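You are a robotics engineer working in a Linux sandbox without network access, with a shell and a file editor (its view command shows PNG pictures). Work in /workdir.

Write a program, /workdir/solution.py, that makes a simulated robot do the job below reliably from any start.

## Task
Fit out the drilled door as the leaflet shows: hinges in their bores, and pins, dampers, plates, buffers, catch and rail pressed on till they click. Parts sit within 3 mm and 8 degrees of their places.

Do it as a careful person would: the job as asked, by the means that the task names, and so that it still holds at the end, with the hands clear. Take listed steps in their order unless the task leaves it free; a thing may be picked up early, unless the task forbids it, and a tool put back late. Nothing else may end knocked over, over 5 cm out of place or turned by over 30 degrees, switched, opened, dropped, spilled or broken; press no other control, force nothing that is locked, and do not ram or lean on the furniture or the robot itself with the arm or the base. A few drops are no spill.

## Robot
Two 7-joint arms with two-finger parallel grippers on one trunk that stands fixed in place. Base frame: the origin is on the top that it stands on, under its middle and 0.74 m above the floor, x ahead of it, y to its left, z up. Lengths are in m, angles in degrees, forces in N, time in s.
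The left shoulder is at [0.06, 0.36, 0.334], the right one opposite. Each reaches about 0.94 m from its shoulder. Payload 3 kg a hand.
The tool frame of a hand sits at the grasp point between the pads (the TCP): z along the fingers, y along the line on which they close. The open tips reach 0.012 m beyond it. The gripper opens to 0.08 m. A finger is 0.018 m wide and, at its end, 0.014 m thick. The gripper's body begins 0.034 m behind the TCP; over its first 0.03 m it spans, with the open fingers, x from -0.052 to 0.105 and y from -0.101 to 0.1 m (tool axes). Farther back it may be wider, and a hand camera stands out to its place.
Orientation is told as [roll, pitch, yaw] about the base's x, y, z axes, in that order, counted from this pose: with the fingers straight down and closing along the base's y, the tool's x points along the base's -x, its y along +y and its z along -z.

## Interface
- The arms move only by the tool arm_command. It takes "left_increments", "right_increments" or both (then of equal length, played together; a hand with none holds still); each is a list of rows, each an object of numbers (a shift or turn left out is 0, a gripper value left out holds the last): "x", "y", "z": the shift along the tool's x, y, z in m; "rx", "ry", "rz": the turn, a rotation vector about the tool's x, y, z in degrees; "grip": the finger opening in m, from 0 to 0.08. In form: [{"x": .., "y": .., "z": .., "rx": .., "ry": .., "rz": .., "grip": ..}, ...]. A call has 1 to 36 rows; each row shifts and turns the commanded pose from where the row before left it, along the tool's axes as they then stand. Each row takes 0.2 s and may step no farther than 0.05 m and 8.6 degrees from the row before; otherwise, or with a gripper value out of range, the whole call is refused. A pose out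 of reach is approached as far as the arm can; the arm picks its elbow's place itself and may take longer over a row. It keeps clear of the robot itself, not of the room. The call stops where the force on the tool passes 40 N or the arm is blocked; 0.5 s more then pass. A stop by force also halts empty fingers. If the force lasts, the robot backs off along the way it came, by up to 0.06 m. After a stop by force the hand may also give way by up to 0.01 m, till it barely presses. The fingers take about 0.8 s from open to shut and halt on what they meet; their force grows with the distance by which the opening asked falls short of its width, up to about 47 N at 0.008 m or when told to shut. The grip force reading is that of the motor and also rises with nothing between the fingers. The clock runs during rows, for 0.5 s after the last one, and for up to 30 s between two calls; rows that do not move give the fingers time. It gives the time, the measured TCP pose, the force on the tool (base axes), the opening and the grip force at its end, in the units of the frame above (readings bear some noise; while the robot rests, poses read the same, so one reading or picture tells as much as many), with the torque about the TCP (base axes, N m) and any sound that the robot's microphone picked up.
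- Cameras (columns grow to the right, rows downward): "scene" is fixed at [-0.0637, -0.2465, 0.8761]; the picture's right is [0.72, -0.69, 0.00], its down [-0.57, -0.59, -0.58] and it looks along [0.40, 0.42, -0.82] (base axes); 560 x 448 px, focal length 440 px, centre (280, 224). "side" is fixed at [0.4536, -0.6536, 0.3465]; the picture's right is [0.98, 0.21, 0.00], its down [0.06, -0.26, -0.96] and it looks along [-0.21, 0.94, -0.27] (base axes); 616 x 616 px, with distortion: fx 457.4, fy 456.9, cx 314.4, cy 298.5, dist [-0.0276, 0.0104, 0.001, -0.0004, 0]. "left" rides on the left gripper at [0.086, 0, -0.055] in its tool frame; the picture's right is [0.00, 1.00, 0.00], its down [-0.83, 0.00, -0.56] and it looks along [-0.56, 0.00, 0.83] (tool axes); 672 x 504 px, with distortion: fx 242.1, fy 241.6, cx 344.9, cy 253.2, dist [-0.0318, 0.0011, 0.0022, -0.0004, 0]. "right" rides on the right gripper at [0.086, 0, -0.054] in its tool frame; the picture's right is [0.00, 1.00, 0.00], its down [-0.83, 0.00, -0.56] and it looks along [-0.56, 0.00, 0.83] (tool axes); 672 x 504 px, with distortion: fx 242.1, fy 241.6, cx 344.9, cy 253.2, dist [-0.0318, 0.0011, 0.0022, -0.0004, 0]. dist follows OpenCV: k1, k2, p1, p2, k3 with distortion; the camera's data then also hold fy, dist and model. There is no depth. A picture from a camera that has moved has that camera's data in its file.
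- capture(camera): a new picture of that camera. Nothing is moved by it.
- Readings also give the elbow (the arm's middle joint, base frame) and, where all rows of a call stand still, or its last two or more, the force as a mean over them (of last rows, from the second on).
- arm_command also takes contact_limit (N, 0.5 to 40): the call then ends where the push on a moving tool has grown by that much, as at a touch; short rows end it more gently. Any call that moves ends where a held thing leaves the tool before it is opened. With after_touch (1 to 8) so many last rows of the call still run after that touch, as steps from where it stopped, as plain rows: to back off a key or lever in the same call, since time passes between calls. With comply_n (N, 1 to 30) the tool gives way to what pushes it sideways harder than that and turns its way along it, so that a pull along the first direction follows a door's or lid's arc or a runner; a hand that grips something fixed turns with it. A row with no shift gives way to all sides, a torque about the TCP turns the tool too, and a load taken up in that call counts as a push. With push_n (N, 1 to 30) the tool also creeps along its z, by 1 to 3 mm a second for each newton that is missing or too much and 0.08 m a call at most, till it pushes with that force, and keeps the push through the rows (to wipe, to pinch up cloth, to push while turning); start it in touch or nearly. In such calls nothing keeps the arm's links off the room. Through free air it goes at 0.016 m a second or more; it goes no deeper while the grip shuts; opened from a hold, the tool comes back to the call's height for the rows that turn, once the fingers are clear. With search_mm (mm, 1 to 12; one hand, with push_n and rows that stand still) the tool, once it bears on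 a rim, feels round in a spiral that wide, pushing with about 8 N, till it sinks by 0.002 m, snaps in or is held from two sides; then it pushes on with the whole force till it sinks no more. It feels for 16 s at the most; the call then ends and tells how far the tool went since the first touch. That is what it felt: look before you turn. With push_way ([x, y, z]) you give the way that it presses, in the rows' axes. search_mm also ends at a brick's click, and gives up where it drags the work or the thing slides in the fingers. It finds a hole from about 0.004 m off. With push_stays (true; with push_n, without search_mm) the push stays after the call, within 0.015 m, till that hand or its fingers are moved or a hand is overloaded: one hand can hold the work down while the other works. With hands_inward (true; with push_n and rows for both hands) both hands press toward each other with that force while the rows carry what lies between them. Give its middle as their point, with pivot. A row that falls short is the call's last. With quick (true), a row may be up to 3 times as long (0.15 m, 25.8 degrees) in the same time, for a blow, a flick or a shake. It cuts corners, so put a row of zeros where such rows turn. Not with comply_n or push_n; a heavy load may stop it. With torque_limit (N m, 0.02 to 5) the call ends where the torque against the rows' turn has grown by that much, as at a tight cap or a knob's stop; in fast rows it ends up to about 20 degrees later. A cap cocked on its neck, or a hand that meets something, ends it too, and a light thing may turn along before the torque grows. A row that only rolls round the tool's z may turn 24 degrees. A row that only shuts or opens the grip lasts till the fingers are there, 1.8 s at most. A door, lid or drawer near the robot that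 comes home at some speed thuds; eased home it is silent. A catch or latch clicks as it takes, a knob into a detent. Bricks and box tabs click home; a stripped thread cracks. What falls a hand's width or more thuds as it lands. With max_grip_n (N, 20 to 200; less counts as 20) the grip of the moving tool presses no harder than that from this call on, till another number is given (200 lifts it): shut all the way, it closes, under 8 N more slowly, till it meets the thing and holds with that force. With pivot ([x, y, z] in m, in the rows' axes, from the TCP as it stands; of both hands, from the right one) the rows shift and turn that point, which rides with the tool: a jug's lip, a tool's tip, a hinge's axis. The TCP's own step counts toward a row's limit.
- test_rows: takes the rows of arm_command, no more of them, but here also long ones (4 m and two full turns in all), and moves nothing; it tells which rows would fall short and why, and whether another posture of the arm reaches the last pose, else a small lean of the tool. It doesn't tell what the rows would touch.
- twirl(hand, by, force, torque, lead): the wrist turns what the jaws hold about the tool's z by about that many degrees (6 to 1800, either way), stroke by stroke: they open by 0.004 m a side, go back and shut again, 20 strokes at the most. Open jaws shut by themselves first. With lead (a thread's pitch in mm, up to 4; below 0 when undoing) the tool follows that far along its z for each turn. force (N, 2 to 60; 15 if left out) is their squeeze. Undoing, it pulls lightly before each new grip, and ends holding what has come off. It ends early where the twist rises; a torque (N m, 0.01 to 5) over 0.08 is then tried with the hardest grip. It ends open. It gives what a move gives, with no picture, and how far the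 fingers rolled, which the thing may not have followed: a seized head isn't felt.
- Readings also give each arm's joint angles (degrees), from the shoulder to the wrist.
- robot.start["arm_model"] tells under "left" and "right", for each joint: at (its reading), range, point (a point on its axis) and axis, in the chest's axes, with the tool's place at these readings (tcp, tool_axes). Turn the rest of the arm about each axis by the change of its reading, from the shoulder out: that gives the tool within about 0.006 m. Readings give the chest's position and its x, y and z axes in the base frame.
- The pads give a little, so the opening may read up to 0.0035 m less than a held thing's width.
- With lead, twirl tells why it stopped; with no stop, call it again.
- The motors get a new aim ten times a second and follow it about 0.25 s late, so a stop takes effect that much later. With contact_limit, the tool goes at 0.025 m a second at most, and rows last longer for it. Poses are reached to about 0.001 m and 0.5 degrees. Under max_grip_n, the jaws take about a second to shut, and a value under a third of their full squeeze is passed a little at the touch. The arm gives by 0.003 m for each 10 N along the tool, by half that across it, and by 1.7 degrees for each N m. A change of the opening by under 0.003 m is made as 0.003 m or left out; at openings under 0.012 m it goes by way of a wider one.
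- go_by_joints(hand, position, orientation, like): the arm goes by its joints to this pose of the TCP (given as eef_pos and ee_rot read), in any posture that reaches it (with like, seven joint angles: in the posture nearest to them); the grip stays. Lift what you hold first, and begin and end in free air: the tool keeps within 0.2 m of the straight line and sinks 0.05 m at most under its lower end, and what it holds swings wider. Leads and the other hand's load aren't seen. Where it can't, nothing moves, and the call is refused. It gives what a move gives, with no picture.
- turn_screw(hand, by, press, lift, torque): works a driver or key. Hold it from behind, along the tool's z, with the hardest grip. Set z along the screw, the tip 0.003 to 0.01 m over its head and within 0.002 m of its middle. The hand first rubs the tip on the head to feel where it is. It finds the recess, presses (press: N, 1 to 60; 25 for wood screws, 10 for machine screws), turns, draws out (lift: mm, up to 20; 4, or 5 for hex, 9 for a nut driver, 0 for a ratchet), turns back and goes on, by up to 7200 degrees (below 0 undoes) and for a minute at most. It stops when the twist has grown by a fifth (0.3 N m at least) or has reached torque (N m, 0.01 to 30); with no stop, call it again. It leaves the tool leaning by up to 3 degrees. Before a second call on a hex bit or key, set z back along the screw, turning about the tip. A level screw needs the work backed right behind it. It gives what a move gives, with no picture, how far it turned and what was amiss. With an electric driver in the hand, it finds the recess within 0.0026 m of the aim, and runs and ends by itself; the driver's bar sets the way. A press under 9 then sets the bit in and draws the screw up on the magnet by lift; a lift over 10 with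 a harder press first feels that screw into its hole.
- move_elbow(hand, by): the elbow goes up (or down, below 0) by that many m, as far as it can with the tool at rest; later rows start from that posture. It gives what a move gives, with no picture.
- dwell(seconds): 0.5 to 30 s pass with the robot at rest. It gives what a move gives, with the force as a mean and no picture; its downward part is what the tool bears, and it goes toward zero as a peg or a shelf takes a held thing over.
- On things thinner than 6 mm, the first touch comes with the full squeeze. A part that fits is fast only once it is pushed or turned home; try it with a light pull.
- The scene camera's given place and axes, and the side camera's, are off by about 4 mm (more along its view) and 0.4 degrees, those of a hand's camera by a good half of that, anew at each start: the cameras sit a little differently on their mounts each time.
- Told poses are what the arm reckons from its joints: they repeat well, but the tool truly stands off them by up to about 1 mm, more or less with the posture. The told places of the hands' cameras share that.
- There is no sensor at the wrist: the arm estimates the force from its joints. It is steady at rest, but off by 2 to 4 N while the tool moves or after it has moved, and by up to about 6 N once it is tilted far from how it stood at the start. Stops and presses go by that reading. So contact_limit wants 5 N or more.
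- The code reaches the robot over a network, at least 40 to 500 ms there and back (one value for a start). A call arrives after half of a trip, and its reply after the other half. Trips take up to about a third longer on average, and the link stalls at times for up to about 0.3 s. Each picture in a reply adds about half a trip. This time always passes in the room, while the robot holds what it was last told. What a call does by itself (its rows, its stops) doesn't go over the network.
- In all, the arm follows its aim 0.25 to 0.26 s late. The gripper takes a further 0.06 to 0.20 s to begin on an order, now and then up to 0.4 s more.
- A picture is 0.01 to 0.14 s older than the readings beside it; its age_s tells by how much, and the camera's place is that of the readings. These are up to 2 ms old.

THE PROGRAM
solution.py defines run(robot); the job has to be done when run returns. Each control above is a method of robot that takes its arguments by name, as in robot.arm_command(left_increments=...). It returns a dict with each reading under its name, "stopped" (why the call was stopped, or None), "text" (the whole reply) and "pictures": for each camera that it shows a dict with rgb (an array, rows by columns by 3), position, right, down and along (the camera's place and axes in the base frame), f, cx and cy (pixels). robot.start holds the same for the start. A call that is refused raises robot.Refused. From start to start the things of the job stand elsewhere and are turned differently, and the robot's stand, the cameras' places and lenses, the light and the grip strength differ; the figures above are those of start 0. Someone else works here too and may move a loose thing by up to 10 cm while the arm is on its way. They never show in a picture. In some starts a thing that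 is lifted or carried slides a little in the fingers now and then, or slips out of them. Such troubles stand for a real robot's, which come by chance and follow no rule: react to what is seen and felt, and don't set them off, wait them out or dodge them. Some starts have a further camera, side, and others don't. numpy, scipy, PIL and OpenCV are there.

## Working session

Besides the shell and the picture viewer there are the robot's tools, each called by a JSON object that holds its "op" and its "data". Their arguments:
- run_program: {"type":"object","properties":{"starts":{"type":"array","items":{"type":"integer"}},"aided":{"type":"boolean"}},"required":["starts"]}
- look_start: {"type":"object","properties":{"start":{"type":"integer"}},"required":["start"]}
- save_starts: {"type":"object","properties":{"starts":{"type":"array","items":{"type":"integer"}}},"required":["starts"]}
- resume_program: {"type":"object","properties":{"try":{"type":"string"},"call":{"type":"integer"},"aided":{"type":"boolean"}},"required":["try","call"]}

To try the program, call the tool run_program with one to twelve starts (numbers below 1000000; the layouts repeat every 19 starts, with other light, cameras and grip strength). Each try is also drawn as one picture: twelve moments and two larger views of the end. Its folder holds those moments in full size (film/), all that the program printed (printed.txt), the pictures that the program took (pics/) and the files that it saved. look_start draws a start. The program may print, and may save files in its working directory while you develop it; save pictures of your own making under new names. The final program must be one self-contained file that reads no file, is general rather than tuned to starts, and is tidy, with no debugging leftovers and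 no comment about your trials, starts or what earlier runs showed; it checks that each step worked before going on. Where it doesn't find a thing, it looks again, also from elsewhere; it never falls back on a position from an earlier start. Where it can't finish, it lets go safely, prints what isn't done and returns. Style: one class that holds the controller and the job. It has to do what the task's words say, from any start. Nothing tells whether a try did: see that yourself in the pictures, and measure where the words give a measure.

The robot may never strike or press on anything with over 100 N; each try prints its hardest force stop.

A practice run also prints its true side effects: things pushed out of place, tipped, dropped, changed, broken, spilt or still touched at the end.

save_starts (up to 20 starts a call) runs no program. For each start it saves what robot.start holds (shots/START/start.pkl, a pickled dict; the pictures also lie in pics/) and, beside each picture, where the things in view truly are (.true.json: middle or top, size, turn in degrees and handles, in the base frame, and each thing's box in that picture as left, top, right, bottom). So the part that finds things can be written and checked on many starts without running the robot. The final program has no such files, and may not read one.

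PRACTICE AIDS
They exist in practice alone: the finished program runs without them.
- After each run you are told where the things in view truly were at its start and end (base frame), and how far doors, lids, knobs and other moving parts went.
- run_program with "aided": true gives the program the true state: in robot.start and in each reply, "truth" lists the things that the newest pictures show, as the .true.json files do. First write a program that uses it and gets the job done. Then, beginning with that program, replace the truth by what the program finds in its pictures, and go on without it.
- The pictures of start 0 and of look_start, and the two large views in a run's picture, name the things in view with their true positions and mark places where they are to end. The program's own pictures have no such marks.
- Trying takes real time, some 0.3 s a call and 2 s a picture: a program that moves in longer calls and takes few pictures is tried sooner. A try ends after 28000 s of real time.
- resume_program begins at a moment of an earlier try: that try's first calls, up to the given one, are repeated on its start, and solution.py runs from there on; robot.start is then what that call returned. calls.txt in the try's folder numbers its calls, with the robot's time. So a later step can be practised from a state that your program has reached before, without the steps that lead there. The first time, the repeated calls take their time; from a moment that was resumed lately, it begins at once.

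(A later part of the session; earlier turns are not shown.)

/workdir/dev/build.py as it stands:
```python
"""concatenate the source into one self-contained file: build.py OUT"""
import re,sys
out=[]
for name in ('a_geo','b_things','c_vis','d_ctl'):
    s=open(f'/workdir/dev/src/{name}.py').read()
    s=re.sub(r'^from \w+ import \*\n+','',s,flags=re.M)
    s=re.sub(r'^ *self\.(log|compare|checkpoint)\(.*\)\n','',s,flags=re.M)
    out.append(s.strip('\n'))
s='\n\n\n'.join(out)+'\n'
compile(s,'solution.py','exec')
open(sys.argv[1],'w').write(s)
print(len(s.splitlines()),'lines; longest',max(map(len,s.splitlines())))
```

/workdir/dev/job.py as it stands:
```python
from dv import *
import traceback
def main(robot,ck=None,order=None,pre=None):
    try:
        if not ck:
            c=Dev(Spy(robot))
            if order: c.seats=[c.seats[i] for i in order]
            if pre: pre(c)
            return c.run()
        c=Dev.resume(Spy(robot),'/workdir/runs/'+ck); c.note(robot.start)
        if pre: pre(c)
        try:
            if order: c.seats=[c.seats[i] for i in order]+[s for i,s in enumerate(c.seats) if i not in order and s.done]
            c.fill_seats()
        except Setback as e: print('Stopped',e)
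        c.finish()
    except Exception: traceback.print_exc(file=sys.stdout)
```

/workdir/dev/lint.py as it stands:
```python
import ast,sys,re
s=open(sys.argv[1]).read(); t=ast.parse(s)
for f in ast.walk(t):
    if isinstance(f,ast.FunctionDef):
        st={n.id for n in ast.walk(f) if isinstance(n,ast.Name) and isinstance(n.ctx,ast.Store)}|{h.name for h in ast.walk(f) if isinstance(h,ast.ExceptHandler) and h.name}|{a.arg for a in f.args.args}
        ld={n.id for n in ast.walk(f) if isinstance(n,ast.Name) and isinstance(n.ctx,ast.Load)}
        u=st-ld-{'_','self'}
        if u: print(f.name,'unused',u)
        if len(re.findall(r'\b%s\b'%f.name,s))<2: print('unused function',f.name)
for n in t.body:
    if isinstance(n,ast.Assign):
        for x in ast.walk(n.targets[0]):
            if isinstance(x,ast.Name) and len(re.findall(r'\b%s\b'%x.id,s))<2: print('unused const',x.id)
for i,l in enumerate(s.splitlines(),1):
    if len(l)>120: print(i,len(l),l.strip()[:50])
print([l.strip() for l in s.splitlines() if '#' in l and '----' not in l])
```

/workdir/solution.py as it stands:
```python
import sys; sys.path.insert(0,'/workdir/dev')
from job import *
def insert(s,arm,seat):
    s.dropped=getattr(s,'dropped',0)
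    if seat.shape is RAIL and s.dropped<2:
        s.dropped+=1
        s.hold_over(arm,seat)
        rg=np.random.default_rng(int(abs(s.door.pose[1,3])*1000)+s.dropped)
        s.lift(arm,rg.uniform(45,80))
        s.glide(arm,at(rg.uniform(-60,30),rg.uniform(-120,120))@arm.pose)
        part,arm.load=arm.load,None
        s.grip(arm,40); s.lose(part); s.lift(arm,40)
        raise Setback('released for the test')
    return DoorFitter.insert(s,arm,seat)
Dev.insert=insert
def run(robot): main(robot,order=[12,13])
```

{"op": "run_program", "data": {"starts": [87,190,191,192,193,194], "aided": true}}

```text
start 87: the program ran to its end; ended at 629 s after 291 calls; force stops 0; side effects: none; picture: runs/041_start87/film.png
truly, at the start (base frame, m): cup hinge middle [0.39, 0.564, 0.044], turned -12.0 degrees; cup hinge middle [0.325, 0.445, 0.044], turned -90.0 degrees; hinge damper middle [0.325, 0.598, 0.011], turned 173.0 degrees; cross plate middle [0.222, 0.482, 0.021], turned 107.0 degrees; hinge damper middle [0.127, 0.534, 0.011], turned -100.0 degrees; cross plate middle [0.229, 0.573, 0.021], turned 50.0 degrees; locking pin middle [0.195, -0.045, 0.024], turned -90.0 degrees; locking pin middle [0.164, -0.088, 0.015], turned 64.0 degrees; locking pin middle [0.287, -0.045, 0.024], turned -90.0 degrees; locking pin middle [0.271, -0.088, 0.015], turned 65.0 degrees; door buffer middle [0.271, -0.165, 0.016], turned 172.0 degrees; door buffer middle [0.449, -0.075, 0.016], turned 85.0 degrees; catch button middle [0.156, -0.178, 0.02], turned -30.0 degrees; glove rail middle [0.31, -0.12, 0.04], turned 0.0 degrees; door leaflet middle [0.565, 0.195, 0.133], turned -90.0 degrees; green kit board middle [0.31, 0.195, 0.013], turned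 -90.0 degrees
truly, at the end (base frame, m): cup hinge middle [0.39, 0.564, 0.044], turned -12.0 degrees; cup hinge middle [0.325, 0.445, 0.044], turned -90.0 degrees; hinge damper middle [0.325, 0.598, 0.011], turned 173.0 degrees; cross plate middle [0.222, 0.482, 0.021], turned 107.0 degrees; hinge damper middle [0.127, 0.534, 0.011], turned -100.0 degrees; cross plate middle [0.229, 0.573, 0.021], turned 50.0 degrees; locking pin middle [0.195, -0.045, 0.024], turned -90.0 degrees; locking pin middle [0.165, -0.088, 0.015], turned 23.0 degrees; locking pin middle [0.287, -0.045, 0.024], turned -90.0 degrees; locking pin middle [0.272, -0.088, 0.015], turned 24.0 degrees; door buffer middle [0.269, -0.167, 0.016], turned -140.0 degrees; door buffer middle [0.449, -0.072, 0.016], turned 92.0 degrees; catch button middle [0.203, 0.195, 0.026], turned -151.0 degrees; glove rail middle [0.266, 0.195, 0.042], turned 90.0 degrees; chopstick middle [0.176, -0.57, 0.002], turned -90.0 degrees; chopstick middle [0.16, -0.57, 0.002], turned -90.0 degrees
Trying again: released for the test
Trying again: the rail has slipped away
Trying again: the rail has slipped away
The door is fitted out.

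start 190: the program ran to its end; ended at 585 s after 266 calls; force stops 0; side effects: none; picture: runs/041_start190/film.png
truly, at the start (base frame, m): cup hinge middle [0.205, 0.635, 0.016], turned 27.0 degrees; cup hinge middle [0.325, 0.445, 0.044], turned -90.0 degrees; hinge damper middle [0.451, 0.583, 0.018], turned -39.0 degrees; cross plate middle [0.236, 0.44, 0.021], turned -90.0 degrees; hinge damper middle [0.433, 0.322, 0.02], turned 163.0 degrees; cross plate middle [0.13, 0.549, 0.01], turned 106.0 degrees; locking pin middle [0.34, -0.014, 0.015], turned 76.0 degrees; locking pin middle [0.287, -0.045, 0.024], turned -90.0 degrees; locking pin middle [0.295, -0.093, 0.015], turned 136.0 degrees; door buffer middle [0.307, -0.149, 0.016], turned 79.0 degrees; door buffer middle [0.492, -0.085, 0.007], turned -121.0 degrees; catch button middle [0.271, -0.171, 0.02], turned -100.0 degrees; glove rail middle [0.31, -0.12, 0.04], turned 0.0 degrees; door leaflet middle [0.565, 0.195, 0.133], turned -90.0 degrees
truly, at the end (base frame, m): cup hinge middle [0.205, 0.635, 0.016], turned 27.0 degrees; cup hinge middle [0.325, 0.445, 0.044], turned -90.0 degrees; hinge damper middle [0.451, 0.583, 0.018], turned -39.0 degrees; cross plate middle [0.236, 0.44, 0.021], turned -90.0 degrees; hinge damper middle [0.433, 0.322, 0.02], turned 163.0 degrees; cross plate middle [0.13, 0.549, 0.01], turned 106.0 degrees; locking pin middle [0.231, -0.09, 0.015], turned 60.0 degrees; locking pin middle [0.34, -0.014, 0.015], turned 76.0 degrees; locking pin middle [0.287, -0.045, 0.024], turned -90.0 degrees; locking pin middle [0.295, -0.093, 0.015], turned 136.0 degrees; door buffer middle [0.307, -0.149, 0.016], turned 79.0 degrees; door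 buffer middle [0.492, -0.085, 0.007], turned -121.0 degrees; catch button middle [0.202, 0.194, 0.026], turned 139.0 degrees; glove rail middle [0.265, 0.194, 0.042], turned -90.0 degrees; chopstick middle [0.176, -0.57, 0.002], turned -90.0 degrees; chopstick middle [0.16, -0.57, 0.002], turned -90.0 degrees
Trying again: released for the test
Trying again: released for the test
The door is fitted out.

start 191: the program ran to its end; ended at 693 s after 355 calls; force stops 0; side effects: none; picture: runs/041_start191/film.png
truly, at the start (base frame, m): cup hinge middle [0.406, 0.508, 0.044], turned 116.0 degrees; cup hinge middle [0.325, 0.445, 0.044], turned -90.0 degrees; hinge damper middle [0.309, 0.544, 0.02], turned 105.0 degrees; cross plate middle [0.236, 0.44, 0.021], turned -90.0 degrees; hinge damper middle [0.378, 0.643, 0.011], turned 23.0 degrees; cross plate middle [0.115, 0.614, 0.012], turned 144.0 degrees; locking pin middle [0.195, -0.045, 0.024], turned -90.0 degrees; locking pin middle [0.204, -0.079, 0.015], turned 32.0 degrees; locking pin middle [0.262, -0.087, 0.015], turned 22.0 degrees; locking pin middle [0.321, -0.009, 0.015], turned 60.0 degrees; door buffer middle [0.438, 0.003, 0.016], turned 154.0 degrees; door buffer middle [0.256, -0.156, 0.016], turned 67.0 degrees; catch button middle [0.101, -0.179, 0.009], turned 95.0 degrees; glove rail middle [0.31, -0.12, 0.04], turned 0.0 degrees; door leaflet middle [0.579, 0.187, 0.133], turned -92.0 degrees; green kit board middle [0.31, 0.195, 0.013], turned -90.0 degrees
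truly, at the end (base frame, m): cup hinge middle [0.406, 0.508, 0.044], turned 116.0 degrees; cup hinge middle [0.325, 0.445, 0.044], turned -90.0 degrees; hinge damper middle [0.309, 0.544, 0.02], turned 105.0 degrees; cross plate middle [0.236, 0.44, 0.021], turned -90.0 degrees; hinge damper middle [0.378, 0.643, 0.011], turned 23.0 degrees; cross plate middle [0.115, 0.614, 0.012], turned 144.0 degrees; locking pin middle [0.195, -0.045, 0.024], turned -90.0 degrees; locking pin middle [0.204, -0.079, 0.015], turned 32.0 degrees; locking pin middle [0.262, -0.087, 0.015], turned 22.0 degrees; locking pin middle [0.321, -0.009, 0.015], turned 60.0 degrees; door buffer middle [0.438, 0.003, 0.016], turned 154.0 degrees; door buffer middle [0.256, -0.155, 0.016], turned 67.0 degrees; catch button middle [0.202, 0.194, 0.026], turned -21.0 degrees; glove rail middle [0.265, 0.195, 0.042], turned 90.0 degrees; chopstick middle [0.176, -0.57, 0.002], turned -90.0 degrees; chopstick middle [0.16, -0.57, 0.002], turned -90.0 degrees
Trying again: the catch is not seen between the fingers
Trying again: the catch has slid in the fingers
Trying again: the hands cannot meet
Trying again: released for the test
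Trying again: released for the test
The door is fitted out.

start 192: the program ran to its end; ended at 655 s after 312 calls; force stops 0; side effects: none; picture: runs/041_start192/film.png
truly, at the start (base frame, m): cup hinge middle [0.484, 0.429, 0.035], turned 140.0 degrees; cup hinge middle [0.358, 0.231, 0.044], turned 98.0 degrees; hinge damper middle [0.346, 0.449, 0.011], turned 136.0 degrees; cross plate middle [0.242, 0.279, 0.021], turned 21.0 degrees; hinge damper middle [0.359, 0.365, 0.02], turned -141.0 degrees; cross plate middle [0.46, 0.281, 0.021], turned 61.0 degrees; locking pin middle [0.315, -0.28, 0.015], turned -91.0 degrees; locking pin middle [0.331, -0.215, 0.015], turned -92.0 degrees; locking pin middle [0.206, -0.287, 0.015], turned 167.0 degrees; locking pin middle [0.275, -0.292, 0.015], turned -118.0 degrees; door buffer middle [0.438, -0.047, 0.016], turned -105.0 degrees; door buffer middle [0.421, -0.286, 0.016], turned 166.0 degrees; catch button middle [0.332, -0.397, 0.011], turned 89.0 degrees; glove rail middle [0.31, -0.32, 0.04], turned 0.0 degrees; door leaflet middle [0.571, -0.014, 0.133], turned -90.0 degrees; green kit board middle [0.31, -0.005, 0.013], turned -90.0 degrees
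truly, at the end (base frame, m): cup hinge middle [0.484, 0.429, 0.035], turned 140.0 degrees; cup hinge middle [0.358, 0.231, 0.044], turned 98.0 degrees; hinge damper middle [0.346, 0.449, 0.011], turned 136.0 degrees; cross plate middle [0.242, 0.279, 0.021], turned 21.0 degrees; hinge damper middle [0.359, 0.365, 0.02], turned -141.0 degrees; cross plate middle [0.46, 0.281, 0.021], turned 61.0 degrees; locking pin middle [0.314, -0.28, 0.015], turned -180.0 degrees; locking pin middle [0.33, -0.215, 0.015], turned 179.0 degrees; locking pin middle [0.206, -0.286, 0.015], turned 78.0 degrees; locking pin middle [0.274, -0.291, 0.015], turned 153.0 degrees; door buffer middle [0.435, -0.047, 0.016], turned 179.0 degrees; door buffer middle [0.422, -0.283, 0.016], turned 79.0 degrees; catch button middle [0.202, -0.005, 0.026], turned 164.0 degrees; glove rail middle [0.265, -0.005, 0.042], turned -90.0 degrees; chopstick middle [0.176, -0.77, 0.002], turned -90.0 degrees; chopstick middle [0.16, -0.77, 0.002], turned -90.0 degrees
Trying again: released for the test
Trying again: released for the test
Trying again: the rail has slipped away
The door is fitted out.

start 193: the program ran to its end; ended at 609 s after 272 calls; force stops 0; side effects: none; picture: runs/041_start193/film.png
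truly, at the start (base frame, m): cup hinge middle [0.305, 0.364, 0.035], turned 69.0 degrees; cup hinge middle [0.325, 0.145, 0.044], turned -90.0 degrees; hinge damper middle [0.503, 0.346, 0.011], turned -67.0 degrees; cross plate middle [0.236, 0.14, 0.021], turned -90.0 degrees; hinge damper middle [0.411, 0.218, 0.02], turned 32.0 degrees; cross plate middle [0.221, 0.245, 0.021], turned -166.0 degrees; locking pin middle [0.352, -0.313, 0.015], turned -83.0 degrees; locking pin middle [0.321, -0.378, 0.015], turned -115.0 degrees; locking pin middle [0.207, -0.381, 0.015], turned 157.0 degrees; locking pin middle [0.333, -0.345, 0.024], turned -90.0 degrees; door buffer middle [0.487, -0.368, 0.007], turned -150.0 degrees; door buffer middle [0.289, -0.518, 0.01], turned 19.0 degrees; catch button middle [0.367, -0.494, 0.011], turned 9.0 degrees; glove rail middle [0.31, -0.42, 0.04], turned 0.0 degrees; door leaflet middle [0.581, -0.099, 0.133], turned -91.0 degrees; green kit board middle [0.31, -0.105, 0.013], turned -90.0 degrees
truly, at the end (base frame, m): cup hinge middle [0.305, 0.364, 0.035], turned 69.0 degrees; cup hinge middle [0.325, 0.145, 0.044], turned -90.0 degrees; hinge damper middle [0.503, 0.346, 0.011], turned -67.0 degrees; cross plate middle [0.236, 0.14, 0.021], turned -90.0 degrees; hinge damper middle [0.411, 0.218, 0.02], turned 32.0 degrees; cross plate middle [0.221, 0.245, 0.021], turned -166.0 degrees; locking pin middle [0.351, -0.313, 0.015], turned -173.0 degrees; locking pin middle [0.32, -0.377, 0.015], turned 156.0 degrees; locking pin middle [0.208, -0.38, 0.015], turned 68.0 degrees; locking pin middle [0.333, -0.345, 0.024], turned -90.0 degrees; door buffer middle [0.487, -0.368, 0.007], turned -150.0 degrees; door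 buffer middle [0.289, -0.518, 0.01], turned 19.0 degrees; catch button middle [0.202, -0.105, 0.026], turned 114.0 degrees; glove rail middle [0.265, -0.105, 0.042], turned -90.0 degrees
Trying again: released for the test
Trying again: released for the test
The door is fitted out.

start 194: the program ran to its end; ended at 615 s after 268 calls; force stops 0; side effects: none; picture: runs/041_start194/film.png
truly, at the start (base frame, m): cup hinge middle [0.43, 0.299, 0.044], turned -81.0 degrees; cup hinge middle [0.325, 0.295, 0.044], turned -90.0 degrees; hinge damper middle [0.44, 0.404, 0.02], turned -15.0 degrees; cross plate middle [0.25, 0.319, 0.021], turned -18.0 degrees; hinge damper middle [0.362, 0.48, 0.011], turned -127.0 degrees; cross plate middle [0.319, 0.426, 0.021], turned 159.0 degrees; locking pin middle [0.136, -0.248, 0.006], turned 93.0 degrees; locking pin middle [0.241, -0.195, 0.024], turned -90.0 degrees; locking pin middle [0.258, -0.229, 0.015], turned -118.0 degrees; locking pin middle [0.32, -0.242, 0.015], turned 14.0 degrees; door buffer middle [0.383, -0.299, 0.016], turned -136.0 degrees; door buffer middle [0.273, -0.319, 0.016], turned -29.0 degrees; catch button middle [0.218, -0.314, 0.02], turned 174.0 degrees; glove rail middle [0.31, -0.27, 0.04], turned 0.0 degrees; door leaflet middle [0.583, 0.071, 0.133], turned -91.0 degrees; green kit board middle [0.31, 0.045, 0.013], turned -90.0 degrees
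truly, at the end (base frame, m): cup hinge middle [0.43, 0.299, 0.044], turned -81.0 degrees; cup hinge middle [0.325, 0.295, 0.044], turned -90.0 degrees; hinge damper middle [0.44, 0.404, 0.02], turned -15.0 degrees; cross plate middle [0.25, 0.319, 0.021], turned -19.0 degrees; hinge damper middle [0.362, 0.48, 0.011], turned -127.0 degrees; cross plate middle [0.319, 0.426, 0.021], turned 159.0 degrees; locking pin middle [0.136, -0.248, 0.006], turned 93.0 degrees; locking pin middle [0.241, -0.195, 0.024], turned -90.0 degrees; locking pin middle [0.257, -0.228, 0.015], turned 153.0 degrees; locking pin middle [0.32, -0.241, 0.015], turned 101.0 degrees; door buffer middle [0.38, -0.298, 0.016], turned 150.0 degrees; door buffer middle [0.275, -0.317, 0.016], turned 52.0 degrees; catch button middle [0.202, 0.045, 0.026], turned 143.0 degrees; glove rail middle [0.265, 0.045, 0.042], turned -90.0 degrees; chopstick middle [0.176, -0.72, 0.002], turned -90.0 degrees; chopstick middle [0.16, -0.72, 0.002], turned -90.0 degrees
Trying again: released for the test
Trying again: released for the test
The door is fitted out.
```

```bash
cd /workdir/dev; cp -r src src_041; python3 build.py /workdir/solution.py; python3 lint.py /workdir/solution.py; wc /workdir/solution.py; sed -n 1,240p /workdir/solution.py; grep -n "log\b\|compare\|checkpoint\|truth\|open(" /workdir/solution.py | grep -v "np.log"
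```

```text
1868 lines; longest 120
unused function __init__
['# The rail is fitted with the hand leaning aside and its camera above the bar, so that it sees a post.', '# Any long, straight edge looks like the bar, so the posts count most when the rail is sought.']
  1868  12406 100787 /workdir/solution.py
"""Fits out a drilled cabinet door with two arms, guided by the hand cameras.

Lengths are in mm, angles in degrees, forces in N; poses are 4 x 4 matrices in the base frame.
A solid is a box or cylinder: its pose, with the half sizes and a "round" flag in the last row.
"""
import heapq
from itertools import product
from types import SimpleNamespace as Record

import cv2
import numpy as np
from scipy.spatial.transform import Rotation

X, Y, Z = np.eye(3)


class Setback(Exception):
    """A step did not go as planned and has to be tried afresh."""


# ---------------------------------------------------------------- geometry

def shift(vector):
    vector = np.asarray(vector, float)
    pose = np.tile(np.eye(4), vector.shape[:-1] + (1, 1))
    pose[..., :3, 3] = vector
    return pose


def turn(axis, angle=1.0):
    vector = np.multiply.outer(angle, axis)
    pose = shift(0 * vector)
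    pose[..., :3, :3] = Rotation.from_rotvec(vector.reshape(-1, 3), degrees=True).as_matrix().reshape(
        vector.shape + (3,))
    return pose


def turn_vector(pose):
    return Rotation.from_matrix(pose[..., :3, :3]).as_rotvec(degrees=True)


def put(pose, points):
    return np.asarray(points) @ np.swapaxes(pose[..., :3, :3], -1, -2) + (
        pose[:3, 3] if pose.ndim == 2 else pose[..., None, :3, 3])


def unit(vectors):
    vectors = np.asarray(vectors) + 1e-9
    return vectors / np.linalg.norm(vectors, axis=-1, keepdims=True)


def combine(*stacks):
    """All products of one pose from each stack."""
    poses = np.eye(4)[None]
    for stack in stacks:
        poses = (poses[:, None] @ np.reshape(stack, (-1, 4, 4))).reshape(-1, 4, 4)
    return poses


inv, norm = np.linalg.inv, np.linalg.norm
DOWN = turn(Y, 180)


def box(x0, x1, y0, y1, z0, z1, pose=np.eye(4), is_round=False):
    solid = pose @ shift([(x0 + x1) / 2, (y0 + y1) / 2, (z0 + z1) / 2])
    solid[3] = abs(x1 - x0) / 2, abs(y1 - y0) / 2, abs(z1 - z0) / 2, is_round
    return solid


def cylinder(radius, z0, z1, pose=np.eye(4)):
    return box(-radius, radius, -radius, radius, z0, z1, pose, True)


def place(pose, solids):
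    frames = np.array(solids)
    frames[..., 3, :] = 0, 0, 0, 1
    placed = pose[..., None, :, :] @ frames
    placed[..., 3, :] = np.asarray(solids)[..., 3, :]
    return placed


def grown(solids, margin):
    solids = np.array(solids)
    solids[..., 3, :3] += margin
    return solids


def clearance(bodies, obstacles, far=20.0):
    """The gap between each body (a stack of solids) and the obstacles, by separating axes."""
    a, b = bodies.reshape(-1, 4, 4), np.reshape(obstacles, (-1, 4, 4))
    gaps = np.full(len(a), far)
    if len(a):
        size_a, size_b = ((abs(s[:, :3, :3]) * s[:, 3:, :3]).sum(2) for s in (a, b))
        low, high = (a[:, :3, 3] - size_a).min(0) - far, (a[:, :3, 3] + size_a).max(0) + far
        near = ((b[:, :3, 3] + size_b > low) & (b[:, :3, 3] - size_b < high)).all(1)
        b, size_b = b[near], size_b[near]
        i, j = np.nonzero(np.logical_and.reduce(
            [abs(a[:, k, 3:] - b[:, k, 3]) - size_a[:, k:k + 1] - size_b[:, k] < far for k in range(3)]))
        for start in range(0, len(i), 20000):
            chunk = slice(start, start + 20000)
            np.minimum.at(gaps, i[chunk], separation(a[i[chunk]], b[j[chunk]]))
    return gaps.reshape(bodies.shape[:-2]).min(-1)


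def separation(a, b):
    apart = (a[:, :3, 3] - b[:, :3, 3])[:, None]
    u, v = a[:, :3, :3].transpose(0, 2, 1), b[:, :3, :3].transpose(0, 2, 1)
    radial = [apart - w[:, 2:] * (apart * w[:, 2:]).sum(2, keepdims=True) for w in (u, v)]
    axes = unit(np.concatenate([u, v, np.cross(u[:, :, None], v[:, None]).reshape(-1, 9, 3), *radial], 1))
    gap = abs((axes * apart).sum(2))
    for s in (a, b):
        x, y, z = np.moveaxis(abs(axes @ s[:, :3, :3]) * s[:, 3:, :3], 2, 0)
        gap -= z + np.where(s[:, 3, 3:] > 0, np.hypot(x, y), x + y)
    return gap.max(1)


def blocked(points, eye, solids):
    """Which points have one of the solids between them and the eye."""
    solids = np.reshape(solids, (-1, 4, 4))
    half = solids[:, 3:, :3] - 0.1
    start = (points - solids[:, None, :3, 3]) @ solids[:, :3, :3]
    ray = (eye - points) @ solids[:, :3, :3] + 1e-9
    first, last = (-half * np.sign(ray) - start) / ray, (half * np.sign(ray) - start) / ray
    r = solids[:, 3, 3] > 0
    a, b = (ray[r, :, :2] ** 2).sum(2), (start[r, :, :2] * ray[r, :, :2]).sum(2)
    root = np.sqrt(np.maximum(b * b - a * ((start[r, :, :2] ** 2).sum(2) - half[r, :, 0] ** 2), 0))
    first[r, :, :2], last[r, :, :2] = ((-b - root) / a)[..., None], ((-b + root) / a)[..., None]
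    return (np.minimum(last.min(2), 1) > np.maximum(first.max(2), 0) + 1e-5).any(0)


# ---------------------------------------------------------------- the robot

UPPER_ARM, FOREARM, HAND = np.array([[82.5, 0, 316], [-82.5, 0, 384], [-88, 0, 207]])
ACROSS = turn(X, 90)
PALM = np.array([
    box(-21, 21, -104, 104, -60, -32), box(-34, 34, -106, 106, -140, -56), box(-55, -20, -23, 23, -83, -36),
    box(-18, 18, -17, 17, -19, 13, shift([88, 0, -65]) @ turn(Y, -34)), box(30, 85, -10, 10, -100, -68),
    cylinder(52, -295, -100)])
CAMERA = shift([86, 0, -55]) @ turn(Y, -34) @ turn(Z, 90)
SPREAD = 7
FINGERS = np.array([box(-width, width, 0, side * thickness, z0, z1) for side in (1, -1)
                    for width, thickness, z0, z1 in ((9, 14.5, -2, 12), (10, 21, -14, -2), (11, 27, -34, -14))])


def fingers(opening):
    solids = np.tile(FINGERS, np.shape(opening) + (1, 1, 1))
    solids[..., 1, 3] += np.multiply.outer(opening, np.sign(FINGERS[:, 1, 3])) / 2
    return solids


def hand_solids(opening):
    return np.concatenate([fingers(opening), PALM])


def arm_frames(arm, joints):
    """The frames of the shoulder, the upper arm, the forearm, the wrist and the tool."""
    q = np.moveaxis(joints * arm.signs, -1, 0)
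    shoulder = shift(arm.shoulder) @ turn(Z, q[0])
    upper = shoulder @ turn(Y, q[1]) @ turn(Z, q[2])
    fore = upper @ shift(UPPER_ARM) @ turn(Y, q[3])
    wrist = fore @ shift(FOREARM) @ turn(Z, q[4]) @ turn(Y, q[5])
    return shoulder, upper, fore, wrist, wrist @ shift(HAND) @ turn(Z, q[6])


def arm_solids(arm, joints):
    """The solids of the upper arm, those of the forearm, and the tool's pose."""
    shoulder, upper, fore, wrist, tool = arm_frames(arm, joints)
    upper = [place(shoulder, [cylinder(60, -125, 125, ACROSS)]),
             place(upper, [cylinder(65, 0, 290), cylinder(65, -115, 115, shift(UPPER_ARM) @ ACROSS)])]
    lower = [place(fore, [cylinder(65, 60, 384, shift([-82.5, 0, 0]))]),
             place(wrist, [cylinder(58, -130, 130, ACROSS)])]
    return np.concatenate(upper, -3), np.concatenate(lower, -3), tool


def slackness(joints):
    """How far the wrist is from the posture in which it loses a freedom; the arm refuses to pass through there."""
    return np.hypot((abs(joints[..., 4]) - 90) / 2.5, joints[..., 5] + 9)


def strain_of(arm, joints):
    """How awkward postures are: near a limit, stretched, folded, twisted, or refused before."""
    room = np.diff(arm.limits)[:, 0] / 2 - abs(joints - arm.limits.mean(1))
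    _, q2, q3, q4, q5, _, _ = np.moveaxis(joints, -1, 0)
    sin2, cos2, cos3 = np.sin(np.radians(q2)), np.cos(np.radians(q2)), np.cos(np.radians(q3))
    elbow_drop = 1 - (cos2 * UPPER_ARM[2] - sin2 * cos3 * UPPER_ARM[0]) / norm(UPPER_ARM)
    strain = (3 * np.exp(-np.maximum(room, 0) / [12, 8, 12, 6, 12, 10, 12]).sum(-1) + 1.5 * elbow_drop
              + 3 * np.exp((30 - q4) / 8) + (1.5 + 4 * np.sin(np.radians(q5)) ** 2) * np.exp((q4 - 166) / 3)
              + (q5 / 105) ** 2 + (q3 / 95) ** 4 + 3 * np.exp(-(slackness(joints) / 14) ** 2))
    for refused in arm.refused:
        strain += 4 * np.exp(-(norm((joints - refused)[..., :6], axis=-1) / 25) ** 2)
    return np.where(room.min(-1) > 3, strain, np.inf)


def postures(arm, poses):
    """For each tool pose, the joint angles of many postures that reach it and the strain of each."""
    q7 = np.arange(arm.limits[6, 0] + 4, arm.limits[6, 1], 6.0) * arm.signs[6]
    wrist = poses[:, None] @ turn(Z, -q7)
    reach = ((poses[:, None, None, :3, 3] - arm.shoulder) @ wrist[..., :3, :3])[..., 0, :] - HAND
    a, b = norm(UPPER_ARM), norm(FOREARM)
    lean_a, lean_b = np.arctan2(UPPER_ARM[0], UPPER_ARM[2]), np.arctan2(FOREARM[0], FOREARM[2])
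    with np.errstate(invalid="ignore"):
        q4 = lean_a - lean_b + np.arccos(((reach ** 2).sum(-1) - a * a - b * b) / (2 * a * b))
        x, z = a * np.sin(lean_a - q4) + FOREARM[0], a * np.cos(lean_a - q4) + FOREARM[2]
        q5 = np.arcsin(-reach[..., 1] / x)
    i, j = np.nonzero(np.isfinite(q5))
    q5 = np.stack([q5[i, j], np.pi - q5[i, j]], 1)
    q6 = np.arctan2(x[i, j, None] * np.cos(q5), z[i, j, None]) - np.arctan2(reach[i, j, :1], reach[i, j, 2:])
    q4, q5, q6 = np.degrees(np.broadcast_arrays(q4[i, j, None], q5, q6))
    upper = wrist[i, j, None] @ turn(Y, -q6) @ turn(Z, -q5) @ turn(Y, -q4)
    q1, q2, q3 = np.degrees([np.arctan2(upper[..., 1, 2], upper[..., 0, 2]),
                             np.arccos(np.clip(upper[..., 2, 2], -1, 1)),
                             np.arctan2(upper[..., 2, 1], -upper[..., 2, 0])])
    found = np.stack([q1, q2, q3, q4, q5, q6, 0 * q1 + q7[j, None]], -1)
    found = np.concatenate([found, found * [1, -1, 1, 1, 1, 1, 1] + [180, 0, 180, 0, 0, 0, 0]], 1) * arm.signs
    middle = arm.limits.mean(1)
    joints, strain = np.zeros((len(poses), len(q7), 4, 7)), np.full((len(poses), len(q7), 4), np.inf)
    joints[i, j] = (found - middle + 180) % 360 - 180 + middle
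    strain[i, j] = strain_of(arm, joints[i, j])
    return joints.reshape(-1, 4 * len(q7), 7), strain.reshape(-1, 4 * len(q7))


def best_postures(arm, poses, near, pull=0.003):
    """The easiest posture for each pose, drawn towards the joint angles near, and its cost."""
    joints, cost = postures(arm, poses)
    cost = cost + pull * norm(joints - np.reshape(near, (-1, 1, 7)), axis=2)
    best = np.arange(len(poses)), cost.argmin(1)
    return joints[best], cost[best]


# ---------------------------------------------------------------- the things

def at(x=0.0, y=0.0, z=0.0):
    return shift([x, y, z])


def line(a, b, step):
    """Edge samples: rows of point, direction and length."""
    a, b = np.array([a, b], float)
    count = max(1, round(norm(b - a) / step))
    points = a + np.outer((np.arange(count) + 0.5) / count, b - a)
```

```bash
cp /workdir/solution.py /workdir/dev/sol_042.py
```

```text
(no output)
```

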